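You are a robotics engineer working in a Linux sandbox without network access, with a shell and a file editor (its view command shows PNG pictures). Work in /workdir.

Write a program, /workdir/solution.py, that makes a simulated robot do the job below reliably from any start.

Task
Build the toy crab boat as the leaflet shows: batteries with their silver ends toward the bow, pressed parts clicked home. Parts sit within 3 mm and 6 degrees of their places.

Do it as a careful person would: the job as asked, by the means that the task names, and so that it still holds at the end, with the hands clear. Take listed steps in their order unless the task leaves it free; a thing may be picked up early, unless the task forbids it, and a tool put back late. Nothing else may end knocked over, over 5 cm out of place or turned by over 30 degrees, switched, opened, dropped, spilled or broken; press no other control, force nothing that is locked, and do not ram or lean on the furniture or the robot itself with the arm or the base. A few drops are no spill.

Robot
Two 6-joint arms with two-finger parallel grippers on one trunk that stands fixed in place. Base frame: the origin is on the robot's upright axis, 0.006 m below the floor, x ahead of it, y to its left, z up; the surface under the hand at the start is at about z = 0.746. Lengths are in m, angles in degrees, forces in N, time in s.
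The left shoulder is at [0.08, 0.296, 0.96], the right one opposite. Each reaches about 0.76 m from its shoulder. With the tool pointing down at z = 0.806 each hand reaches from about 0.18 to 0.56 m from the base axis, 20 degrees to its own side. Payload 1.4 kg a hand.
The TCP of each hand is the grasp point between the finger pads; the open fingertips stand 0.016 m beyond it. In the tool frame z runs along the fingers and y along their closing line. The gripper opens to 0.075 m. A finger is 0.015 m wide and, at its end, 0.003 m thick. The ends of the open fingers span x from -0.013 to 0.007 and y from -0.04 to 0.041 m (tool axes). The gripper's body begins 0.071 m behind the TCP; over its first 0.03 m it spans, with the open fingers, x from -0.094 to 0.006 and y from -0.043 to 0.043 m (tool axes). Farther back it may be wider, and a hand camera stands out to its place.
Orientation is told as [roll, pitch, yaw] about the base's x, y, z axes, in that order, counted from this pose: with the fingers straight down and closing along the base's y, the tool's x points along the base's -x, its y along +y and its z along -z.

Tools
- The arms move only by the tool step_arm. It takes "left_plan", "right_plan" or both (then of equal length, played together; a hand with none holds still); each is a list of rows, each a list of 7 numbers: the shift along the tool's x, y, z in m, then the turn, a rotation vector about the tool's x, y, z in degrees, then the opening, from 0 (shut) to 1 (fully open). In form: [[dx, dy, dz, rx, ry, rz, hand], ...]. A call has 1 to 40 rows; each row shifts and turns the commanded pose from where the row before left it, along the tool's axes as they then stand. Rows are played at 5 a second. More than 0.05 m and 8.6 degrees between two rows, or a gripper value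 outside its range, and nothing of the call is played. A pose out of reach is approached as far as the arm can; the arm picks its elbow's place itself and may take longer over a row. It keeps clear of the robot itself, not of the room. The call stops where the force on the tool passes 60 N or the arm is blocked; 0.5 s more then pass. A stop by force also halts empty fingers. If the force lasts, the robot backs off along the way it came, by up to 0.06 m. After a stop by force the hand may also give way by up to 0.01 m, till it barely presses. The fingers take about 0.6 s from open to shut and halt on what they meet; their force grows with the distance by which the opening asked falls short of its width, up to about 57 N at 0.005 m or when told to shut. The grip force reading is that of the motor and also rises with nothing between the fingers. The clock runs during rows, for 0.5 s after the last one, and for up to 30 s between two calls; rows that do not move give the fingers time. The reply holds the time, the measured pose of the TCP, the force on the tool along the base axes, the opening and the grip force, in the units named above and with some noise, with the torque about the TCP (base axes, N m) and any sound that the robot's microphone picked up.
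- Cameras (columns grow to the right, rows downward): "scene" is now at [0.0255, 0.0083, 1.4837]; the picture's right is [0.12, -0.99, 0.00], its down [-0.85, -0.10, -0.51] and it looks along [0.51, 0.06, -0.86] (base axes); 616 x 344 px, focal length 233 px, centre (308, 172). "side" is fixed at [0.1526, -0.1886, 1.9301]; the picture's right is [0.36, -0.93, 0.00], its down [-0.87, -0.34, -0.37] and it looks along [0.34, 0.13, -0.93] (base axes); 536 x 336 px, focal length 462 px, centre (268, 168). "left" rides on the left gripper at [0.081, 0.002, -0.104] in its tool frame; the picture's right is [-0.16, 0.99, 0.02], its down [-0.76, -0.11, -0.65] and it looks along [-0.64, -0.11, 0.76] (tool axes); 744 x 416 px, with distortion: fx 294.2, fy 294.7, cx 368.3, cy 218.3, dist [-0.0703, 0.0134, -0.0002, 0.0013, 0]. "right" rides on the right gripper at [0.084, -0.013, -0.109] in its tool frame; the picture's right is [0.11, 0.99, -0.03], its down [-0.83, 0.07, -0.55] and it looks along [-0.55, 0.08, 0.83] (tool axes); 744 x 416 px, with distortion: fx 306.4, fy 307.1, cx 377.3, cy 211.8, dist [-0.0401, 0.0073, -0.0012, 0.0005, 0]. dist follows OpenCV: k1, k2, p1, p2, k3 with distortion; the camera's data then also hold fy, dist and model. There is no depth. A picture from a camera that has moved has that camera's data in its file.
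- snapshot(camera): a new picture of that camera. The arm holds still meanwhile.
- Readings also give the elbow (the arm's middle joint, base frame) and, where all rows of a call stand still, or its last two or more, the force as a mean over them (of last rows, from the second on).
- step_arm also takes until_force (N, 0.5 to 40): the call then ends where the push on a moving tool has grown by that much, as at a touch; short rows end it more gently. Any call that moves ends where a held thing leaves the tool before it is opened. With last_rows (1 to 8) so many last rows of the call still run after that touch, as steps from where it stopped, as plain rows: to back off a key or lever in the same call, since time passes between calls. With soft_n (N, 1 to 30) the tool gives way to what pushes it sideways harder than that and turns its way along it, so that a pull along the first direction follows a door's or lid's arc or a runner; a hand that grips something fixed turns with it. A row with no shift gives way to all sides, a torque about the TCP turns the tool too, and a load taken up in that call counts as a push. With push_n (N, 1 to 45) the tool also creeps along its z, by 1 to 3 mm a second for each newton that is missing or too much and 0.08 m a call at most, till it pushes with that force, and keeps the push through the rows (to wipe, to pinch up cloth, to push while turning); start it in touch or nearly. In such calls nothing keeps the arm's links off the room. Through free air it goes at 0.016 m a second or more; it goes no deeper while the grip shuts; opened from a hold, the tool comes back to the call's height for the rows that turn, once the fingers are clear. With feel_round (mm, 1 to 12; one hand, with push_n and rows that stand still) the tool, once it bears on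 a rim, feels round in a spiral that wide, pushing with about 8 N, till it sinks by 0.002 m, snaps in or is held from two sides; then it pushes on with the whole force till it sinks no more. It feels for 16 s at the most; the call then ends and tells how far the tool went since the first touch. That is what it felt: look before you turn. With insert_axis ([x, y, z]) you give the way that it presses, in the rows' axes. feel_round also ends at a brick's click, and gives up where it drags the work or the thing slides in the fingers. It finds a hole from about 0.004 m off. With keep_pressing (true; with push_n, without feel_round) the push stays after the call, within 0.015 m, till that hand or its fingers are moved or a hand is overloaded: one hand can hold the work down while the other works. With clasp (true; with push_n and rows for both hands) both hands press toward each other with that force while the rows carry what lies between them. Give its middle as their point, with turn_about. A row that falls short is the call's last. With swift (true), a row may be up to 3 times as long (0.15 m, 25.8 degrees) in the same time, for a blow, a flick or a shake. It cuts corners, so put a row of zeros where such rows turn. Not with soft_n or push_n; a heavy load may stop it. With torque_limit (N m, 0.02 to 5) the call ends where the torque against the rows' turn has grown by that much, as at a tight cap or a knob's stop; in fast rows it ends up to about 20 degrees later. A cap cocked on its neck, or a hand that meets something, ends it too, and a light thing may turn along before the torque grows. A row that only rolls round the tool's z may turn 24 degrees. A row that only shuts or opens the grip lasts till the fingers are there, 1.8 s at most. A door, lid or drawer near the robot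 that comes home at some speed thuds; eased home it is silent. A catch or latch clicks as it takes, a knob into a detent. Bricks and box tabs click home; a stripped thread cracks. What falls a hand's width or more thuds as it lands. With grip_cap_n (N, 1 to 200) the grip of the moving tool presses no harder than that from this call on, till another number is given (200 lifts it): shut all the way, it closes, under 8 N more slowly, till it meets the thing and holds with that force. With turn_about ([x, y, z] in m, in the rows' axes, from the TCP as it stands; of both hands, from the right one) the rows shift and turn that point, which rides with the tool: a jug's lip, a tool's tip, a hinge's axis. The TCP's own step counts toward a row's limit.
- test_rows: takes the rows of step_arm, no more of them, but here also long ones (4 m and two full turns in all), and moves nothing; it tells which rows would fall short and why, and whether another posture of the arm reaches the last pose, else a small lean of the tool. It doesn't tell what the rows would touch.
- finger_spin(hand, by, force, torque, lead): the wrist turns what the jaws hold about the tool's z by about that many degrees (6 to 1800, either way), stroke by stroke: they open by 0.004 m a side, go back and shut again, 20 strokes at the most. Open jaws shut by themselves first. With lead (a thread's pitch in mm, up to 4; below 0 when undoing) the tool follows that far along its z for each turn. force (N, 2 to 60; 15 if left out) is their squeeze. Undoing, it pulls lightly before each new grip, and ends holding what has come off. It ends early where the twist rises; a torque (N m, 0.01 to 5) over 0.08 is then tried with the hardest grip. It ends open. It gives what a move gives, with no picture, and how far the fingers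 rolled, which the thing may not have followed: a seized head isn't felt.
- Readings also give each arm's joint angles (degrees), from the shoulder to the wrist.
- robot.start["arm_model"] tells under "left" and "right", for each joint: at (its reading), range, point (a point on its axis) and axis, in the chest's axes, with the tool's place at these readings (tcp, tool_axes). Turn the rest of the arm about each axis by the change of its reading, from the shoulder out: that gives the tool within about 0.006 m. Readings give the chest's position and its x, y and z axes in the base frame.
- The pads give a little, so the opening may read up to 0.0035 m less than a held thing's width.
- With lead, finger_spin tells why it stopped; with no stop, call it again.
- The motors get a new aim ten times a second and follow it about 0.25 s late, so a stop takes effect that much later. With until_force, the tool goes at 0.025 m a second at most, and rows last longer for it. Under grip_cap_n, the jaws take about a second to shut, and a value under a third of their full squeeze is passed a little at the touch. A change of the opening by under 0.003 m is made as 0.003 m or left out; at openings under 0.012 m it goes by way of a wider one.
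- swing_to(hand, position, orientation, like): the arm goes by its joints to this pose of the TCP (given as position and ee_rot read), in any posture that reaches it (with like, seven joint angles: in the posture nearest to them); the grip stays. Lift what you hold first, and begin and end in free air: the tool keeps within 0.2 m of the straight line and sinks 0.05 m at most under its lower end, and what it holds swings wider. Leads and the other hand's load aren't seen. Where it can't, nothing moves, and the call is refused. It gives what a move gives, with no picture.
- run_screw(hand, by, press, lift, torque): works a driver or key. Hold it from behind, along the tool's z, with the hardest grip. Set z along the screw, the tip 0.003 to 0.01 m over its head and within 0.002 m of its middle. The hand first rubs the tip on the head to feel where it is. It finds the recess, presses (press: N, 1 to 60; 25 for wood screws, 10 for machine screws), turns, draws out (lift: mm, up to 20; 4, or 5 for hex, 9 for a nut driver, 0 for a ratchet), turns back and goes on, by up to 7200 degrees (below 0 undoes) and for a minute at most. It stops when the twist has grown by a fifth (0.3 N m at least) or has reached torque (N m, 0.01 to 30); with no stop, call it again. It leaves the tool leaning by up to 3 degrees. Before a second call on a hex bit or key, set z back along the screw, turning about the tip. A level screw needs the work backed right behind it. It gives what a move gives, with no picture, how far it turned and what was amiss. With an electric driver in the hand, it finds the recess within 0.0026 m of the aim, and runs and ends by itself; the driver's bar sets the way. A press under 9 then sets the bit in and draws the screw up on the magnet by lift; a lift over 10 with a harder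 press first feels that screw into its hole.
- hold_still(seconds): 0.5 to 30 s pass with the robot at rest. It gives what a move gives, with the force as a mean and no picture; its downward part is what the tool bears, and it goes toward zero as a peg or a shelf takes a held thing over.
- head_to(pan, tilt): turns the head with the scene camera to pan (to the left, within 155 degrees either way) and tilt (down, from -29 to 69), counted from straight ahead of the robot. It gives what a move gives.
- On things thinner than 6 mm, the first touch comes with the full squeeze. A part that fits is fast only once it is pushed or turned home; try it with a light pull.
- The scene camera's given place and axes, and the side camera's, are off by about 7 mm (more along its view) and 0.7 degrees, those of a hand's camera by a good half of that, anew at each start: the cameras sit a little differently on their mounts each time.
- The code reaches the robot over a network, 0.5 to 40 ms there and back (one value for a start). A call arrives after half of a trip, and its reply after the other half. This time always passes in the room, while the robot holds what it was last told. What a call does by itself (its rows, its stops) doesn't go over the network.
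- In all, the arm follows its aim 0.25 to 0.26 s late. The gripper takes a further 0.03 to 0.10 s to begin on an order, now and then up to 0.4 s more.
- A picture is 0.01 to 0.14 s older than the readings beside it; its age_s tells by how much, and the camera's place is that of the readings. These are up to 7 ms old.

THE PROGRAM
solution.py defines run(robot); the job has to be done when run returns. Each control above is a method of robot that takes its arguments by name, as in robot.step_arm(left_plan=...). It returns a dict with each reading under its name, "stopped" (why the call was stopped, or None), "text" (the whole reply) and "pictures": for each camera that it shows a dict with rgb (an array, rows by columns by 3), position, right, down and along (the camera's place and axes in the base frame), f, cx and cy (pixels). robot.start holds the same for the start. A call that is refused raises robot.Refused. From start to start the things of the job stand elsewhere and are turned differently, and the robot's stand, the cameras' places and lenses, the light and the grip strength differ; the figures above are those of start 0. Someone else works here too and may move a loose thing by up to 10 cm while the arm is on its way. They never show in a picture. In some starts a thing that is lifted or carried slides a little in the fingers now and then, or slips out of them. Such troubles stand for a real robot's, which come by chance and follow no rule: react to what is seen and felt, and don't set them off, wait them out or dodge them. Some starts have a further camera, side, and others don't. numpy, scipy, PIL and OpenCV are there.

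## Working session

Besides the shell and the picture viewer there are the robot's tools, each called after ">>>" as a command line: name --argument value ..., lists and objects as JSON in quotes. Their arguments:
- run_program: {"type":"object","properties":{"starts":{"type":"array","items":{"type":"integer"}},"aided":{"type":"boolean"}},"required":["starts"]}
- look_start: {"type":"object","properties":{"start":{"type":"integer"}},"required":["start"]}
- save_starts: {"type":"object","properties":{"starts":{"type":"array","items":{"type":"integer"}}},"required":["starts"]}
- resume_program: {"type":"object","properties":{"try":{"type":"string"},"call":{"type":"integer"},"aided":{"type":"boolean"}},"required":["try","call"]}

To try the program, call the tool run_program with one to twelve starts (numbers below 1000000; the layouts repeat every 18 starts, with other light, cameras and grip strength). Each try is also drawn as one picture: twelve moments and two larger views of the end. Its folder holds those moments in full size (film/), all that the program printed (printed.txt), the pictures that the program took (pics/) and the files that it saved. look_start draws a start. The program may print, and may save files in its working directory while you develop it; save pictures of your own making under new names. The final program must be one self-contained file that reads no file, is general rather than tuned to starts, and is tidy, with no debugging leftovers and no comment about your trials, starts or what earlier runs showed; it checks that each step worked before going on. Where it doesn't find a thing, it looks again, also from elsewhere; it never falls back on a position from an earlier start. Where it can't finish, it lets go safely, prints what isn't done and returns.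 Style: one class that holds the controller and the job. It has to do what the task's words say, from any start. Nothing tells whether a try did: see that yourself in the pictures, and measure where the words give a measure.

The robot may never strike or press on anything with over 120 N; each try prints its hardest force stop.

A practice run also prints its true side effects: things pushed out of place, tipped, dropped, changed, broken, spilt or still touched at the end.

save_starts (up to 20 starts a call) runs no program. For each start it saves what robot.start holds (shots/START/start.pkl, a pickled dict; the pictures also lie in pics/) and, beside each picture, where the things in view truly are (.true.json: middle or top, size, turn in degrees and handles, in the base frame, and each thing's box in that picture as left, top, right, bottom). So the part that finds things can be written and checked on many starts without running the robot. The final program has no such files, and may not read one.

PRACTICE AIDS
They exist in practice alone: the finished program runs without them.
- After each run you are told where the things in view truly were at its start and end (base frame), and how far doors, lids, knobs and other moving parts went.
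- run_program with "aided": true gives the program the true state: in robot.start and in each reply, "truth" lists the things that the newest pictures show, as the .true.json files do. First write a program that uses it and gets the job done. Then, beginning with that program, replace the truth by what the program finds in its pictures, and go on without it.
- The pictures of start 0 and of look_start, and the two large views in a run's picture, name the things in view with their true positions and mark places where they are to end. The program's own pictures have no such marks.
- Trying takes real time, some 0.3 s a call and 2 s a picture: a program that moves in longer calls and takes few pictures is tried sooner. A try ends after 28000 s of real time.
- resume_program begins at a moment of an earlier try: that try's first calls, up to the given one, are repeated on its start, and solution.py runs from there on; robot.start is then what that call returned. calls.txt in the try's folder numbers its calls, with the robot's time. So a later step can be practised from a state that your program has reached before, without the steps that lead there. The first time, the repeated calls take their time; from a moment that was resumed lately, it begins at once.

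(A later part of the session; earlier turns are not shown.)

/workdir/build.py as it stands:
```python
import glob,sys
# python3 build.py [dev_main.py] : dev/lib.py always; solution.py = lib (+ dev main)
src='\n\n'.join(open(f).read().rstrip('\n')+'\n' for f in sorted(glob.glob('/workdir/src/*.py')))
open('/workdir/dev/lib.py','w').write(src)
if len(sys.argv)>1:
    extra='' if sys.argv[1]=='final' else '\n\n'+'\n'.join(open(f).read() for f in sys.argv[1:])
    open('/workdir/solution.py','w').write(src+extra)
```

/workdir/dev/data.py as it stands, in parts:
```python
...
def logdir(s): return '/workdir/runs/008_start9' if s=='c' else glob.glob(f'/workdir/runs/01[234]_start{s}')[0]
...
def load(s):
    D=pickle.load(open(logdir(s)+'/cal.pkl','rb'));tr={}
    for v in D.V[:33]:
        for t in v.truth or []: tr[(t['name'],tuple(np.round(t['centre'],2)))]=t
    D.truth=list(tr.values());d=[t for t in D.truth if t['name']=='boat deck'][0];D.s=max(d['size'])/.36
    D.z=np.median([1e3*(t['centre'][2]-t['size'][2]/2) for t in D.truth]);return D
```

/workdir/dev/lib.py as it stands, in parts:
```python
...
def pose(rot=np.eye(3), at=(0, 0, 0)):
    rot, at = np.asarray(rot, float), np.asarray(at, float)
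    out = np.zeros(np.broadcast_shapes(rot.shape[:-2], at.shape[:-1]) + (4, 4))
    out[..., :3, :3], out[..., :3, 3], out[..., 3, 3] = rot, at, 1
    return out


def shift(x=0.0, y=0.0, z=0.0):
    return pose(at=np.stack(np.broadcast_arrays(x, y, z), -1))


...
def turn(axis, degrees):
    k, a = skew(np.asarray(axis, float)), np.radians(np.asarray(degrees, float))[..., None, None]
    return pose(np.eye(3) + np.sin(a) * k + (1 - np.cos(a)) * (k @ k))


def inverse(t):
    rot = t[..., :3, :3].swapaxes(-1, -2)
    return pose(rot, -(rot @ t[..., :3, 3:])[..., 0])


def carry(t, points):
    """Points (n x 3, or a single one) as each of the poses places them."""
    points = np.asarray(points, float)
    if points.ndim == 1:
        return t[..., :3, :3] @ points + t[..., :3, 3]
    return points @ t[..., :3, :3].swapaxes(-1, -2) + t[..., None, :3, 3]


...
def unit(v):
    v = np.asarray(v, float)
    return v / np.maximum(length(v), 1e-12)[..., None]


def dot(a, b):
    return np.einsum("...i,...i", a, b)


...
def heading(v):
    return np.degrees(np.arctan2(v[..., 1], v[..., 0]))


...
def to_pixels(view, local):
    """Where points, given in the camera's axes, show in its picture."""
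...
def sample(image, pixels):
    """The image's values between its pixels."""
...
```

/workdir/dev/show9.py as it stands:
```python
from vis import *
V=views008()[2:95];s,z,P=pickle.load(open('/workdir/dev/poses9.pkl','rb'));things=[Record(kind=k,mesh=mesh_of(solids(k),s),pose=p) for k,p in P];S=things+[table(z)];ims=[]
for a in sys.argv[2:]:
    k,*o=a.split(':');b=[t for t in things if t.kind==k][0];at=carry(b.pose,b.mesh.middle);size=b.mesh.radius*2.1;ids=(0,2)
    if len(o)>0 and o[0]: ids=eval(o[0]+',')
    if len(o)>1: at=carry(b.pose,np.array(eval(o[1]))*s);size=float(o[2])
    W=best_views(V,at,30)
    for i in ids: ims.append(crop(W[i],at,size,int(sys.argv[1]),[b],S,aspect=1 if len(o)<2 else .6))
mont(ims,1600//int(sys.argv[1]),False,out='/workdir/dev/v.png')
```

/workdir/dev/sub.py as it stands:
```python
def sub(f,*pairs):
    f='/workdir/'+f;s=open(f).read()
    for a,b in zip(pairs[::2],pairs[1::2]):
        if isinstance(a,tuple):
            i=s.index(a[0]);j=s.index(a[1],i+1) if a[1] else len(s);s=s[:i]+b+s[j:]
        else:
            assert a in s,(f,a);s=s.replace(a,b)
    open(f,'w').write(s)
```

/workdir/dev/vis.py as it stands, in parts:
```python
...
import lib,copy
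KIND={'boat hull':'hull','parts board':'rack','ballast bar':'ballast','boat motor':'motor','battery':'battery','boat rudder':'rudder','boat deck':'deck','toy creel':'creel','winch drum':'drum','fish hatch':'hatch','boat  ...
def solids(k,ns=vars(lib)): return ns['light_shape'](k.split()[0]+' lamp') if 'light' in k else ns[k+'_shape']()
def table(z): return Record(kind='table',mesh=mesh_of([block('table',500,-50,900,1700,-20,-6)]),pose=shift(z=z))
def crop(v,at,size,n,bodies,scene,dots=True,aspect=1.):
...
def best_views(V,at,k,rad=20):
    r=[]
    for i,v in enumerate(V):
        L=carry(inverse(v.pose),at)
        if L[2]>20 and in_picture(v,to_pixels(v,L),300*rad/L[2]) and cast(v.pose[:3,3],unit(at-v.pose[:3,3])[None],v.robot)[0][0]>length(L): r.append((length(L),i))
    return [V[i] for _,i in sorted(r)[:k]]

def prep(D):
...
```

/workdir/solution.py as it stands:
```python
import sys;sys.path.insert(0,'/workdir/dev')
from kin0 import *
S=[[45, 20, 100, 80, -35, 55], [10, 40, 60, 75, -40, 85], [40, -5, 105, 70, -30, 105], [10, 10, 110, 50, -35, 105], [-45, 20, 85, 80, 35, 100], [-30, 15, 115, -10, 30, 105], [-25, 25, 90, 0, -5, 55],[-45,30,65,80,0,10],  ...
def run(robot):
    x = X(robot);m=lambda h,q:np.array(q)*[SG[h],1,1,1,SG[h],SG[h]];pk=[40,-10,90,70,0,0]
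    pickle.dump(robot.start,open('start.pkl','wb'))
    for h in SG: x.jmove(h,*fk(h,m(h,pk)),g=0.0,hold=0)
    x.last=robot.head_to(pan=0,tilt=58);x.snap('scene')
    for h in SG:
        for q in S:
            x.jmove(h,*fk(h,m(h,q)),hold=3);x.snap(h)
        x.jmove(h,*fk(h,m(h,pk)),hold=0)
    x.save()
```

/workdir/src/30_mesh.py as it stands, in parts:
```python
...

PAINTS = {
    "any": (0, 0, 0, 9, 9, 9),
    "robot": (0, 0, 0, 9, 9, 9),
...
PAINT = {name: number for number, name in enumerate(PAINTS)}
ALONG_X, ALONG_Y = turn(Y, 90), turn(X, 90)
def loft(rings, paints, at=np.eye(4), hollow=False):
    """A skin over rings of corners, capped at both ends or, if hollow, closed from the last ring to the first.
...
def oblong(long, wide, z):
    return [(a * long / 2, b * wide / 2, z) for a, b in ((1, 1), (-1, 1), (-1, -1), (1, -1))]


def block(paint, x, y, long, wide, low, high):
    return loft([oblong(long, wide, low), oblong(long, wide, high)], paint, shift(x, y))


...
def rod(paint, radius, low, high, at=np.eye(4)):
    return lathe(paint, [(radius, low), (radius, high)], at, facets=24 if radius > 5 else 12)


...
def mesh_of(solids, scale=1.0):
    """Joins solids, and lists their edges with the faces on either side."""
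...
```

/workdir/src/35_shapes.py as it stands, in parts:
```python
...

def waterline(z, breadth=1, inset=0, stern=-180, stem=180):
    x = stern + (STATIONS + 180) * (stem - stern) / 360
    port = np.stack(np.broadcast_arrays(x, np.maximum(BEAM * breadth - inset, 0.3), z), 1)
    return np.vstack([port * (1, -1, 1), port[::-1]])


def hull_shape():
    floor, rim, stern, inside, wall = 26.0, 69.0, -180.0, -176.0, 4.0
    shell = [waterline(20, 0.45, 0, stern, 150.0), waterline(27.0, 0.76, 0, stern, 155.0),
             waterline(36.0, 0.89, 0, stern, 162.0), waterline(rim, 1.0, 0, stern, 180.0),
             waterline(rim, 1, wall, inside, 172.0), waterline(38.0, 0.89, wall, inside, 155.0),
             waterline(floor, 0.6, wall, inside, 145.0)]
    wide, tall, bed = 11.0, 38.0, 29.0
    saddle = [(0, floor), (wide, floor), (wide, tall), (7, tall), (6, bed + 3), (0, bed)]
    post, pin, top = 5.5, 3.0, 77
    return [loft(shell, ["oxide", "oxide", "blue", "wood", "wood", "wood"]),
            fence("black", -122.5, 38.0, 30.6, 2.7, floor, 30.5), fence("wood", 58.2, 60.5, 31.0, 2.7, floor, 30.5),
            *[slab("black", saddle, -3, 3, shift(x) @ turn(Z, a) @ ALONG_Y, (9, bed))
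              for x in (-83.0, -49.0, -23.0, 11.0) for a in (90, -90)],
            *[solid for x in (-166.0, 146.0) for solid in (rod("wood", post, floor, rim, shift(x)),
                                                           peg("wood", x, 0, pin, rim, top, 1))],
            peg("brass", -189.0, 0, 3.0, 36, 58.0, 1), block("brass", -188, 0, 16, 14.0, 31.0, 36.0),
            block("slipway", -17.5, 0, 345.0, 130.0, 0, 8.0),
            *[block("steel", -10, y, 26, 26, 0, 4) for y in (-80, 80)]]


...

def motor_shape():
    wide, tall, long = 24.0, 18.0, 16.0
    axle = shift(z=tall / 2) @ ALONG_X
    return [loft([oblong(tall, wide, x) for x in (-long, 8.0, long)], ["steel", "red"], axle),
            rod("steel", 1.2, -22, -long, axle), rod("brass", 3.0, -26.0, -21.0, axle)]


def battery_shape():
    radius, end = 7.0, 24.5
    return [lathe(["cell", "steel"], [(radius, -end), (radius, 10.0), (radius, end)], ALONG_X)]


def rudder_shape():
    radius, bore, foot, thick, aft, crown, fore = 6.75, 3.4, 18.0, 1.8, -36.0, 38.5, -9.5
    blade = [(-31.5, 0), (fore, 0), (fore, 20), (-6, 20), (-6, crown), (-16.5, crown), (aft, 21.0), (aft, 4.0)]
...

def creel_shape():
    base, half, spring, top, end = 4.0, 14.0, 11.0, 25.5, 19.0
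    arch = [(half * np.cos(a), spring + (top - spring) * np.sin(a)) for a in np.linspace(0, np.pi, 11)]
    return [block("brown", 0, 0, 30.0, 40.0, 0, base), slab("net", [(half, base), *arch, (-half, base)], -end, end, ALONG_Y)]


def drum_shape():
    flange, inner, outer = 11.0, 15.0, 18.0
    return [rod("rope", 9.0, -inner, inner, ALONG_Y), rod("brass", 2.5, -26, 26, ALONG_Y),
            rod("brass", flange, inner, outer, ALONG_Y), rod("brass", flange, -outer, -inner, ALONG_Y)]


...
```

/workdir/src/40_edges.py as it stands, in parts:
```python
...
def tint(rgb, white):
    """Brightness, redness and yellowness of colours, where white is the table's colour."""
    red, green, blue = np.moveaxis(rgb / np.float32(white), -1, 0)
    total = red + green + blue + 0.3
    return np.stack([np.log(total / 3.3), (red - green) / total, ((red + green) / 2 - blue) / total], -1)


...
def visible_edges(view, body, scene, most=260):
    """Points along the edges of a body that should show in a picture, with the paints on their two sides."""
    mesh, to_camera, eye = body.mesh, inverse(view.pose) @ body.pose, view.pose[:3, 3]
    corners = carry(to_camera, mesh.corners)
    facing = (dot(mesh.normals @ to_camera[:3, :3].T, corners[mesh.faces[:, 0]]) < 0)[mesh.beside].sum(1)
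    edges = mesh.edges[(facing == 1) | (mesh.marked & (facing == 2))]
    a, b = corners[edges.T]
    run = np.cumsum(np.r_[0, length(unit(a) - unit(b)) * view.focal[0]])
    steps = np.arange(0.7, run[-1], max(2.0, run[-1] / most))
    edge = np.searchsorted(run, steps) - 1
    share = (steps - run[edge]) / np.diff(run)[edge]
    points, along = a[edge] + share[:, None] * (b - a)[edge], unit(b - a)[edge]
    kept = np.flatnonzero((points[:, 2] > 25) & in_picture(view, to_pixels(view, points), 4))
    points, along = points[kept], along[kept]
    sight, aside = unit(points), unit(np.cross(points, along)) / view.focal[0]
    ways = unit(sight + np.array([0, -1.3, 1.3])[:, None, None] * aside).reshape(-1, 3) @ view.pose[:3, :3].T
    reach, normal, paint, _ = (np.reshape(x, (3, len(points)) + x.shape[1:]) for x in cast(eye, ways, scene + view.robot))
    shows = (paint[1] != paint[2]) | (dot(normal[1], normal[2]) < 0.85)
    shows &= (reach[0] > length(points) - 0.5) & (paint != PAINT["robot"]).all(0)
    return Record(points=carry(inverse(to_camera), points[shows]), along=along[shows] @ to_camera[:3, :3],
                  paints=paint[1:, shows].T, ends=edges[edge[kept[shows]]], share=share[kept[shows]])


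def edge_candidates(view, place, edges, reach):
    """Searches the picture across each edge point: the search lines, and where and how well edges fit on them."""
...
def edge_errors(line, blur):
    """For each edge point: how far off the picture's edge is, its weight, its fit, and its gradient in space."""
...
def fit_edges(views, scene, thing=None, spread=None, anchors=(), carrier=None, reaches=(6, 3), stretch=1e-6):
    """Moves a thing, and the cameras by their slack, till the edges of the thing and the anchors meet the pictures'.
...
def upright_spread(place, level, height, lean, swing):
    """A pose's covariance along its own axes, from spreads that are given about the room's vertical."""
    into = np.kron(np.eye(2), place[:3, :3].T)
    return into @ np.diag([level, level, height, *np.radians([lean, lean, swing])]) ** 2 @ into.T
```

```bash
cd /workdir/dev; python3 - <<'EOF'
from sub import sub
sub('src/35_shapes.py',("def motor_shape","def battery_shape"),'''def motor_shape():
    def section(x, inset):
        a = np.radians([b + c for b in (0, 90, 180, 270) for c in (0, 30, 60, 90)])
        corners = np.repeat(oblong(tall - 2 * corner, wide - 2 * corner, x), 4, 0)
        return corners + (corner - inset) * np.c_[np.cos(a), np.sin(a), 0 * a]

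    wide, tall, long, corner, seam = 23.0, 17.5, 15.5, 3.0, 7.5
    axle = shift(z=9) @ ALONG_X
    return [loft([section(-long, 1), section(1 - long, 0), section(seam, 0), section(long - 1, 0), section(long, 1)],
                 ["steel", "steel", "red", "red"], axle),
            rod("steel", 1.2, -22, -long, axle), rod("brass", 2.7, -26.0, -20.0, axle)]


''',("def creel_shape","def drum_shape"),'''def creel_shape():
    base, half, spring, top, end, hoop, band = 4.0, 14.0, 11.0, 25.5, 19.0, 6.0, 1.0
    arch = [(half * np.cos(a), spring + (top - spring) * np.sin(a)) for a in np.linspace(0, np.pi, 11)]
    ribs = np.array([hoop - band, hoop + band, end - 2 * band, end - 1 / 10, end])
    rings = [[(x, z, y) for x, z in [(half, base), *arch, (-half, base)]] for y in np.r_[-ribs[::-1], ribs]]
    return [block("brown", 0, 0, 30.0, 40.0, 0, base), loft(rings, ["net", "black"] * 4 + ["net"], ALONG_Y)]


''')
sub('src/40_edges.py',"""    shows = (paint[1] != paint[2]) | (dot(normal[1], normal[2]) < 0.85)
""","""    shows = (paint[1] != paint[2]) | (dot(normal[1], normal[2]) < 0.85)
    own = mesh.paints[mesh.beside[chosen][edge[kept]]]
    shows &= (facing[chosen][edge[kept]] == 1) | (np.sort(own, 1) == np.sort(paint[1:].T, 1)).all(1)
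""","""    edges = mesh.edges[(facing == 1) | (mesh.marked & (facing == 2))]
""","""    chosen = (facing == 1) | (mesh.marked & (facing == 2))
    edges = mesh.edges[chosen]
""")
sub('dev/vis.py',"pose=shift(z=z))","pose=shift(z=z) if np.isscalar(z) else z)")
EOF
cat >> vis.py <<'EOF'
def world(n):
    D=load(n);D.V=prep(D);s,D.T,P=pickle.load(open(logdir(n)+'/poses.pkl','rb'));D.things=[Record(kind=k,mesh=mesh_of(solids(k),s),pose=p) for k,p in P];D.scene=D.things+[table(D.T)];D.n=n;return D
def store(D): pickle.dump((D.s,D.T,[(b.kind,b.pose) for b in D.things]),open(logdir(D.n)+'/poses.pkl','wb'))
EOF
cat > paints.py <<'EOF'
from vis import *
from sub import sub
rng=np.random.default_rng(0);C={}
for n in ['c']+list(range(18)):
    D=world(n)
    for b in D.things:
        for v in best_views(D.V,carry(b.pose,b.mesh.middle),8):
            e=visible_edges(v,b,D.scene,600)
            if len(e.points)<5: continue
            ac,sp,w=edge_candidates(v,b.pose,e,1);T=inverse(v.pose)@b.pose;px=to_pixels(v,carry(T,e.points));o=np.where(w[:,0]>.02,sp[:,0]-dot(px,ac),0)
            for side,sg in enumerate((-1,1)):
                t=tint(sample(v.rgb,px+ac*(o+sg*1.6)[:,None]).astype(np.float32),v.white)
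                for p in set(e.paints[:,side]):
                    if p in b.mesh.paints or p==2: C.setdefault(p,{}).setdefault(b.kind,[]).append(t[e.paints[:,side]==p])
out='PAINTS = {\n'
for name,p in PAINT.items():
    r=(0,0,0,9,9,9)
    if p>1 and p in C:
        t=np.vstack([rng.permutation(np.vstack(x))[:4000] for x in C[p].values()]);m=np.median(t,0);u=unit(m[1:]);d=t-m;d=np.c_[d[:,0],d[:,1:]@u,d[:,1]*u[1]-d[:,2]*u[0]]
        r=tuple(round(float(x),2 if i%3==0 else 3) for i,x in enumerate(np.r_[m,np.maximum(np.percentile(abs(d),68,axis=0),[.2,.02,.015])]))
        if len(C[p])>1 and p!=2 and len(sys.argv)>1: print(name,*['%s%s'%(k,np.median(np.vstack(x),0)) for k,x in C[p].items()])
    out+='    "%s": %s,\n'%(name,r)
sub('src/30_mesh.py',('PAINTS = {','}\nPAINT ='),out)
if len(sys.argv)>1: print(out)
EOF
cat > shapefit.py <<'EOF'
from vis import *
import ast
F='/workdir/src/35_shapes.py';sets=sys.argv[1].split(',');its=int(sys.argv[2]);Ds=[world(n) for n in sets]
for kind in sys.argv[3:]:
  src=open(F).read();fn=[n for n in ast.parse(src).body if getattr(n,'name','')==kind+'_shape' or (kind=='deck' and isinstance(n,ast.Assign) and n.targets[0].id=='BEAM') or getattr(n,'name','')=='waterline']
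  cs=[c for f in fn if getattr(f,'name','')!='waterline' for c in ast.walk(f) if isinstance(c,ast.Constant) and type(c.value)==float];cs.sort(key=lambda c:(c.lineno,c.col_offset));x0=np.array([c.value for c in cs]);x=x0.copy();n=len(x)
  unitless=np.where((x0<=1)&(kind=='hull'),.02,1)
  def build(x,k):
    for c,a in zip(cs,x): c.value=float(a)
    ns=dict(vars(lib));exec(compile(ast.Module(fn,[]),'s','exec'),ns);return solids(k,ns)
  k0='red light' if kind=='light' else kind;co=lambda x:np.vstack([s[0] for s in build(x,k0)])
  for it in range(its):
    dC=np.stack([(co(x+1e-4*e)-co(x))*1e4 for e in np.eye(n)],-1);H=np.diag(1/(2*unitless)**2);g=-H@(x-x0)*.3;sc=[];reach=6 if it<its-4 else 3;blur=2.5 if it<its-6 else 1.5 if it<its-3 else .8
    for D in Ds:
      for b in D.things:
        if b.kind.split()[-1]!=kind: continue
        b.mesh=mesh_of(build(x,b.kind),D.s);big=b.mesh.radius>90;V=[copy.copy(v) for v in best_views(D.V,carry(b.pose,b.mesh.middle),(50 if big else 16) if D.n=='c' else 12 if big else 6)]
        flat=kind not in('rudder','battery','light','drum') and b.pose[2,2]>.99 and abs((inverse(D.T)@b.pose)[2,3])<(4 if kind=='mast' else 9)
        if flat: L=inverse(D.T)@b.pose;b.pose=D.T@shift(*L[:2,3])@turn(Z,heading(L[:3,0]))
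        S=upright_spread(b.pose,3,.2 if flat else 2,.1 if flat else 5,5)
        f=fit_edges(V,D.scene,b,S,reaches=(reach,));sc.append(f.scores[0]);N=np.zeros((n+6,n+6));N[n:,n:]=np.linalg.inv(S);p=np.zeros(n+6)
        if flat: L=inverse(D.T)@b.pose;p[n+2]=-L[2,3]/.04
        for l in f.lines:
            if big: l.edges=visible_edges(l.view,b,D.scene,3000);l.across,l.spots,l.worth=edge_candidates(l.view,b.pose,l.edges,reach)
            er,w,_,loc,gr=edge_errors(l,blur);e=l.edges;gr=gr@(inverse(l.view.pose)@b.pose)[:3,:3];d=dC[e.ends[:,0]]*(1-e.share)[:,None,None]+dC[e.ends[:,1]]*e.share[:,None,None]
            A=np.c_[np.einsum('ni,nik->nk',gr,d)*D.s,gr,np.cross(e.points-b.mesh.middle,gr)];w=w/blur**2*.2*(1 if D.n=='c' else .5);N+=A.T@(A*w[:,None]);p+=A.T@(w*er)
        K=N[:n,n:]@np.linalg.inv(N[n:,n:]);H+=N[:n,:n]-K@N[n:,:n];g+=p[:n]-K@p[n:]
    x=x+1.3*np.linalg.solve(H,g)
    if it==0: s0=np.median(sc)
  lines=open(F).read().split('\n')
  for c,a,u in list(zip(cs,x,unitless))[::-1]: l=lines[c.lineno-1];lines[c.lineno-1]=l[:c.col_offset]+('%.1f' if u==1 else '%.3f')%max(a,.1)+l[c.end_col_offset:]
  open(F,'w').write('\n'.join(lines));print(kind,'%.2f->%.2f'%(s0,np.median(sc)),' '.join('%.4g>%.4g'%(a,round(b,1 if u==1 else 2)) for a,b,u in zip(x0,x,unitless) if abs(a-b)>.45*u),flush=True)
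for D in Ds: store(D)
EOF
python3 - <<'EOF'
from sub import sub
sub('dev/show9.py',("V=views008","for a in"),"D=world(os.environ.get('N','c'));V=D.V;s=D.s;things=D.things;S=D.scene;ims=[]\n","best_views(V,at,30)","best_views(V,at,30,size/3)")
EOF
python3 ../build.py;(python3 initall.py c 0 1 2 3 4 5 6 7 8 & python3 initall.py 9 10 11 12 13 14 15 16 17; wait) >/dev/null
python3 - <<'EOF'
from vis import *
D=world('c')
for k,p in pickle.load(open('poses9.pkl','rb'))[2]:
    if k in('hull','rack') and k not in [b.kind for b in D.things]:
        L=inverse(D.T)@p;p=D.T@shift(*L[:2,3])@turn(Z,heading(L[:3,0]));b=Record(kind=k,mesh=mesh_of(solids(k),D.s),pose=p);print(fit_edges([copy.copy(v) for v in best_views(D.V,p[:3,3],20)],[b],b,upright_spread(p,3,.1,.1,3),reaches=(10,6,3)).scores);D.things.append(b)
store(D)
print([(n,[k for k,p in pickle.load(open(logdir(n)+'/poses.pkl','rb'))[2] if k in('hull','rack')]) for n in range(18)])
EOF
time python3 paints.py v; python3 ../build.py
```

```text
[np.float64(0.5427851333096224)]
[np.float64(0.5982692038472779)]
[(0, []), (1, []), (2, ['hull']), (3, ['hull']), (4, []), (5, ['hull']), (6, ['rack', 'hull']), (7, []), (8, ['hull']), (9, []), (10, []), (11, []), (12, []), (13, ['hull']), (14, []), (15, []), (16, ['hull']), (17, ['hull'])]
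wood deck[-0.38  0.09  0.14] roof[-0.19  0.08  0.13] hull[-0.25  0.06  0.12] rack[-0.32  0.08  0.13]
brown creel[-1.15  0.13  0.11] wheelhouse[-1.04  0.1   0.11] deck[-0.71  0.1   0.12]
oxide rudder[-0.87  0.26  0.15] hull[-1.38  0.17  0.14]
black creel[-0.95  0.22  0.21] stack[-1.31  0.03  0.03] deck[-1.6   0.09  0.12] red light[-1.29  0.12  0.07] hull[-1.29  0.06  0.1 ] green light[-1.31 -0.08  0.04]
white wheelhouse[-0.07  0.01  0.02] mast[0.07 0.01 0.01] ring[0.03 0.03 0.02] deck[-0.55  0.06  0.09]
steel battery[-0.25  0.    0.  ] motor[-0.42  0.    0.  ] hull[-0.13  0.    0.  ]
brass hatch[-0.6   0.03  0.2 ] drum[-0.48  0.07  0.17] motor[-0.33  0.04  0.1 ] roof[-0.72  0.26  0.22] hull[-0.68  0.09  0.2 ]
red motor[-0.74  0.32  0.17] roof[-0.61  0.33  0.17]
PAINTS = {
    "any": (0, 0, 0, 9, 9, 9),
    "robot": (0, 0, 0, 9, 9, 9),
    "table": (-0.18, 0.005, 0.007, 0.22, 0.02, 0.015),
    "wood": (-0.3, 0.078, 0.133, 0.34, 0.062, 0.015),
    "brown": (-0.9, 0.104, 0.114, 0.56, 0.108, 0.016),
    "slipway": (-0.99, 0.086, 0.128, 0.53, 0.041, 0.023),
    "spar": (-0.66, 0.128, 0.163, 0.34, 0.062, 0.015),
    "blue": (-1.04, 0.045, 0.024, 0.37, 0.051, 0.04),
    "oxide": (-0.88, 0.255, 0.15, 0.41, 0.101, 0.017),
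    "black": (-1.27, 0.073, 0.1, 0.56, 0.11, 0.033),
    "white": (-0.05, 0.02, 0.022, 0.34, 0.039, 0.015),
    "steel": (-0.3, 0.003, 0.002, 0.37, 0.02, 0.015),
    "lead": (-0.67, 0.007, 0.002, 0.44, 0.02, 0.015),
    "brass": (-0.53, 0.067, 0.184, 0.51, 0.093, 0.045),
    "red": (-0.65, 0.324, 0.17, 0.31, 0.099, 0.023),
    "cell": (-1.04, -0.135, 0.04, 0.43, 0.053, 0.016),
    "green": (-0.69, -0.116, 0.042, 0.28, 0.044, 0.015),
    "net": (-0.87, 0.218, 0.204, 0.35, 0.067, 0.02),
    "orange": (-0.33, 0.188, 0.147, 0.38, 0.192, 0.015),
    "yellow": (-0.6, 0.109, 0.216, 0.26, 0.05, 0.018),
    "rope": (-0.14, 0.035, 0.094, 0.23, 0.039, 0.015),
    "glass": (-1.11, -0.007, -0.003, 0.56, 0.029, 0.019),
    "red lamp": (-0.66, 0.394, 0.2, 0.26, 0.121, 0.029),
    "green lamp": (-0.65, -0.258, 0.075, 0.31, 0.075, 0.02),

real	0m6.814s
user	0m6.665s
sys	0m0.144s
```

```bash
cd /workdir/dev; cp ../src/35_shapes.py /tmp/shapes0.py; time python3 shapefit.py c,2,6,8,11,17,4,12 8 ballast motor battery rudder creel drum hatch mast ring wheelhouse roof light stack; time python3 shapefit.py c,6,8 9 deck hull rack; python3 ../build.py; python3 paints.py; python3 ../build.py; python3 show9.py 266 ballast:0 motor battery:0 rudder creel drum hatch mast ring:0 wheelhouse roof 'red light' stack:0 rack
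```

```text
ballast 0.85->0.83 16>15.3
motor 0.65->0.59 23>21.7 17.5>15.7 15.5>14.5 3>0.3 7.5>5.5 1.2>0.5 26>27 20>21.1
battery 0.75->0.76 10>9.3
rudder 0.71->0.71 38.5>40.1 9.5>9 31.5>30.8 16.5>16 21>22
creel 0.75->0.74 4>-0.1 14>14.7 25.5>26.4 30>29.2 40>39.1
drum 0.62->0.57 15>14.5
hatch 0.74->0.70 5>5.6 20>19.2 1>0.5
mast 0.74->0.71 14>11.7 13>15.2 97>97.5 124>125.3
ring 0.74->0.69 
wheelhouse 0.66->0.62 24>24.6 36>35.3 15>14.4 14>13.5 16>18.3 14>13 18>15.5 2>3.5 34>34.5
roof 0.62->0.63 5>6.4 9>10.1 66>65.5 56>55.5 14>16.1 23>21.9 1>-0.3 17>18.6
light 0.65->0.65 3.5>2.8
stack 0.79->0.73 
deck 0.66->0.59 52.5>53 56>55.5 58>57.5 42.5>43.3 32.5>34.4 19>21.3 12>11.3 14>12.3 18>16.1 24>22 1.5>-0 1.5>-0.1 36>35.4 46>45.2 8>9.8 7>7.9 22>24.1 14.5>15.6 21.5>21 3.5>4.2 95>96.2 53>54.2 38>38.5 10>11 47>46 16>17.4 94>94.7 3>5.9 14>16.2 18>20.1 166>165.4 146>145.1
hull 0.62->0.59 26>25.4 0.45>0.42 150>145 27>20.4 0.76>0.65 155>138.5 162>157.9 180>181.8 172>179.8 38>37.1 0.89>0.92 155>153.1 0.6>0.7 145>134 11>10.1 38>36.4 29>27.1 38>36.5 60.5>58.5 31>29.8 2.7>0.6 30.5>32.9 166>165.4 146>145 189>190.5 58>59.3 31>35.6 36>40.3 130>129.5
rack 0.63->0.59 3>2.5 18>15.8 73>75.2 6>4 76>77.7 76>78.9 23>24.3 16>16.6 83>82.4 49>48.4 24>24.8 24>25.4 10>9.2 3>2.4 20>20.5
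real	0m26.565s
user	0m26.335s
sys	0m0.220s

real	0m51.577s
user	0m50.849s
sys	0m0.712s
```

View /workdir/dev/v.png

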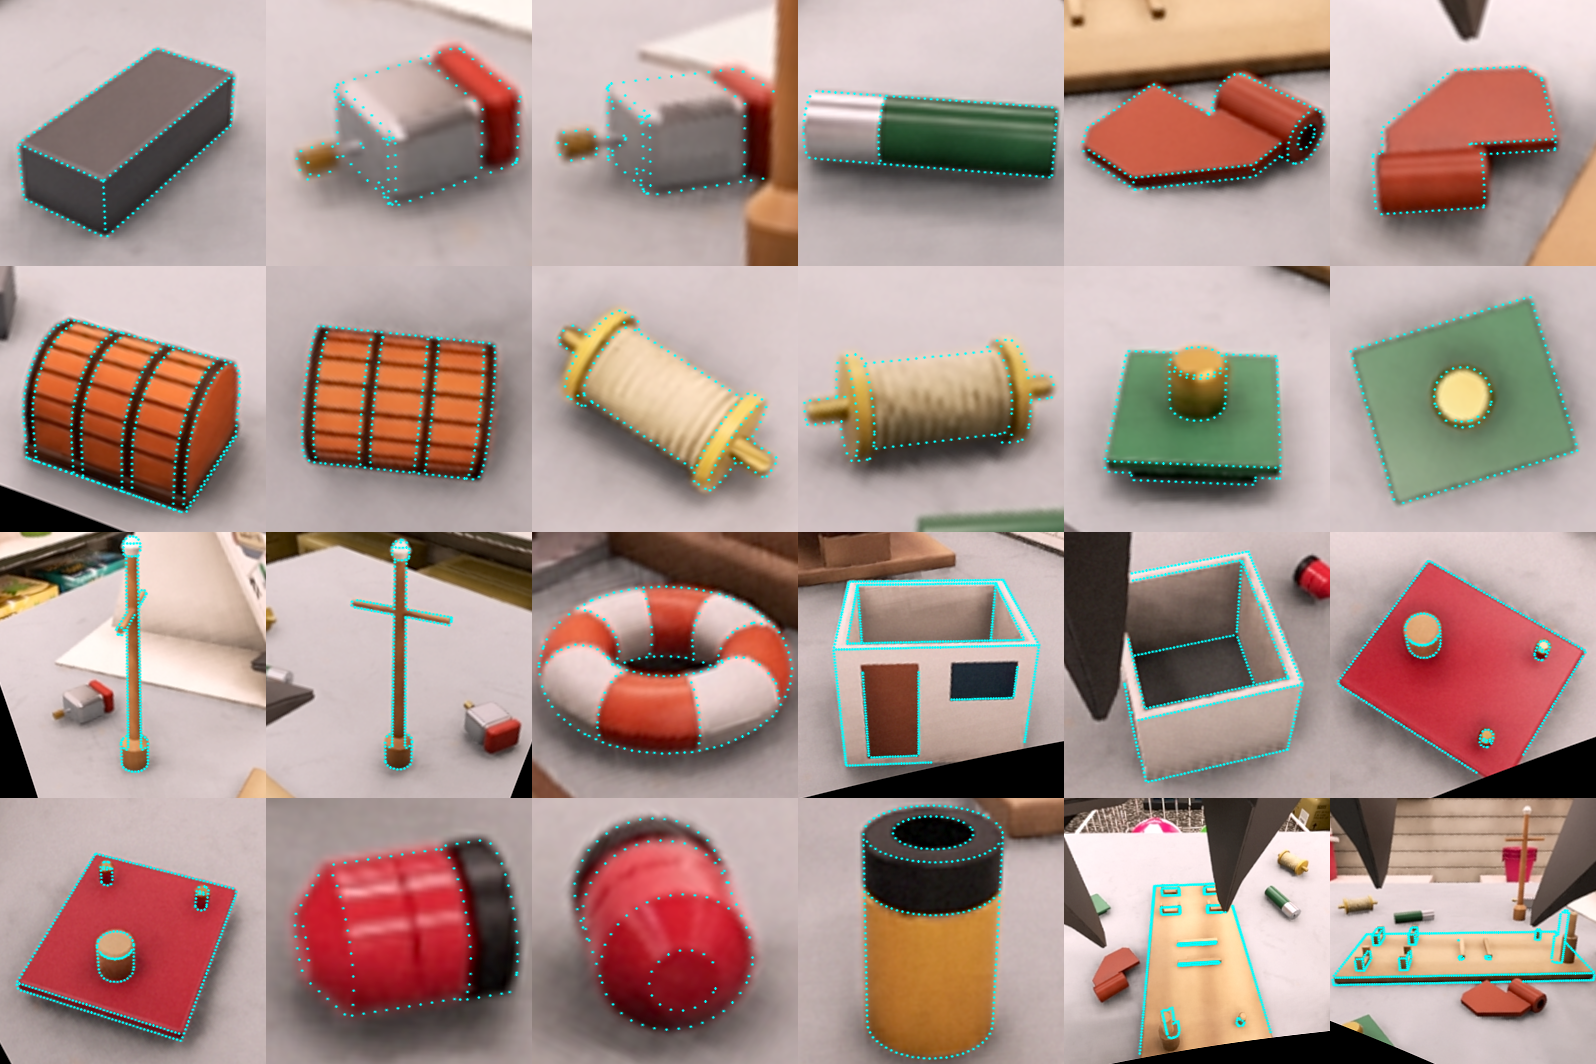

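```bash
cd /workdir/dev; python3 show9.py 530 'hull:0,3:-125,0,30:130' 'hull:0,4:-40,0,30:130' 'hull:0,5:90,0,35:180' 'hull:0,2:-190,0,45:130' 'deck:0:-110,0,8:170' 'deck:1:-13,0,12:90' 'deck:0,3:110,0,10:160'; sed -n 3,52p ../src/35_shapes.py
```

```text
# Every shape has x toward the bow and z up, as it sits in the finished boat.
STATIONS = np.array([-180, -140, -100, -60, -20, 20, 50, 80, 110, 135, 160, 180])
BEAM = np.array([46.0, 53.0, 55.5, 57.6, 57.5, 57.1, 54.7, 50.9, 43.3, 34.4, 21.3, 2.1])


def waterline(z, breadth=1, inset=0, stern=-180, stem=180):
    x = stern + (STATIONS + 180) * (stem - stern) / 360
    port = np.stack(np.broadcast_arrays(x, np.maximum(BEAM * breadth - inset, 0.3), z), 1)
    return np.vstack([port * (1, -1, 1), port[::-1]])


def hull_shape():
    floor, rim, stern, inside, wall = 25.4, 69.4, -180.3, -175.9, 4.1
    shell = [waterline(20, 0.416, 0, stern, 145.0), waterline(20.4, 0.647, 0, stern, 138.5),
             waterline(35.6, 0.884, 0, stern, 157.9), waterline(rim, 1.002, 0, stern, 181.8),
             waterline(rim, 1, wall, inside, 179.8), waterline(37.1, 0.919, wall, inside, 153.1),
             waterline(floor, 0.700, wall, inside, 134.0)]
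    wide, tall, bed = 10.1, 36.4, 27.1
    saddle = [(0, floor), (wide, floor), (wide, tall), (7, tall), (6, bed + 3), (0, bed)]
    post, pin, top = 5.4, 2.9, 77
    return [loft(shell, ["oxide", "oxide", "blue", "wood", "wood", "wood"]),
            fence("black", -122.3, 36.5, 30.3, 2.5, floor, 30.2), fence("wood", 58.1, 58.5, 29.8, 0.6, floor, 32.9),
            *[slab("black", saddle, -3, 3, shift(x) @ turn(Z, a) @ ALONG_Y, (9, bed))
              for x in (-83.3, -49.2, -23.3, 10.8) for a in (90, -90)],
            *[solid for x in (-165.4, 145.0) for solid in (rod("wood", post, floor, rim, shift(x)),
                                                           peg("wood", x, 0, pin, rim, top, 1))],
            peg("brass", -190.5, 0, 2.8, 36, 59.3, 1), block("brass", -188, 0, 16, 13.6, 35.6, 40.3),
            block("slipway", -17.7, 0, 344.8, 129.5, 0, 8.2),
            *[block("steel", -10, y, 26, 26, 0, 4) for y in (-80, 80)]]


def deck_shape():
    top, wall = 4.2, 2.8
    rail = np.interp(STATIONS, (-180, -20, 50, 110, 180), (11.6, 11.3, 12.3, 16.1, 22.0))
    tray = [waterline(0), waterline(rail - 0.1), waterline(rail), waterline(rail, 1, wall, wall - 180, 175),
            waterline(rail - 0.1, 1, wall, wall - 180, 175), waterline(top, 1, wall, wall - 180, 175),
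            waterline(top, 1, wall + 1, wall - 179, 173)]
    long, wide, frame, high = 35.4, 45.2, 2.2, 9.8
    foot, head, tall, notch, out, thick = 10.7, 7.9, 24.1, 15.6, 21.0, 2.3
    cheek = [(0, top), (foot, top), (head, tall), (4.2, tall), (3, notch + 3), (0, notch)]
    return [loft(tray, ["white", "brown", "brown", "brown", "white", "wood"]),
            *[fence("brown", x, long, wide, frame, top, high) for x in (-136.3, -96.2)],
            fence("white", -54.2, 32.3, 38.5, 3.2, top, 11.0),
            *[slab("black", cheek, -thick, thick, shift(-13.1, y) @ turn(Z, a) @ ALONG_Y, (6, top + 4))
              for y in (-out, out) for a in (0, 180)],
            block("wood", 46.0, 0, 49.4, 43.2, top, 17.4), peg("wood", 94.7, 0, 5.9, top, 16.2, 1),
            peg("brown", 124.1, 0, 6.4, top, 20.1, 1),
            *[rod("brown", 3.2, 1, top + 1 / 20, shift(x)) for x in (-165.4, 145.1)]]
```

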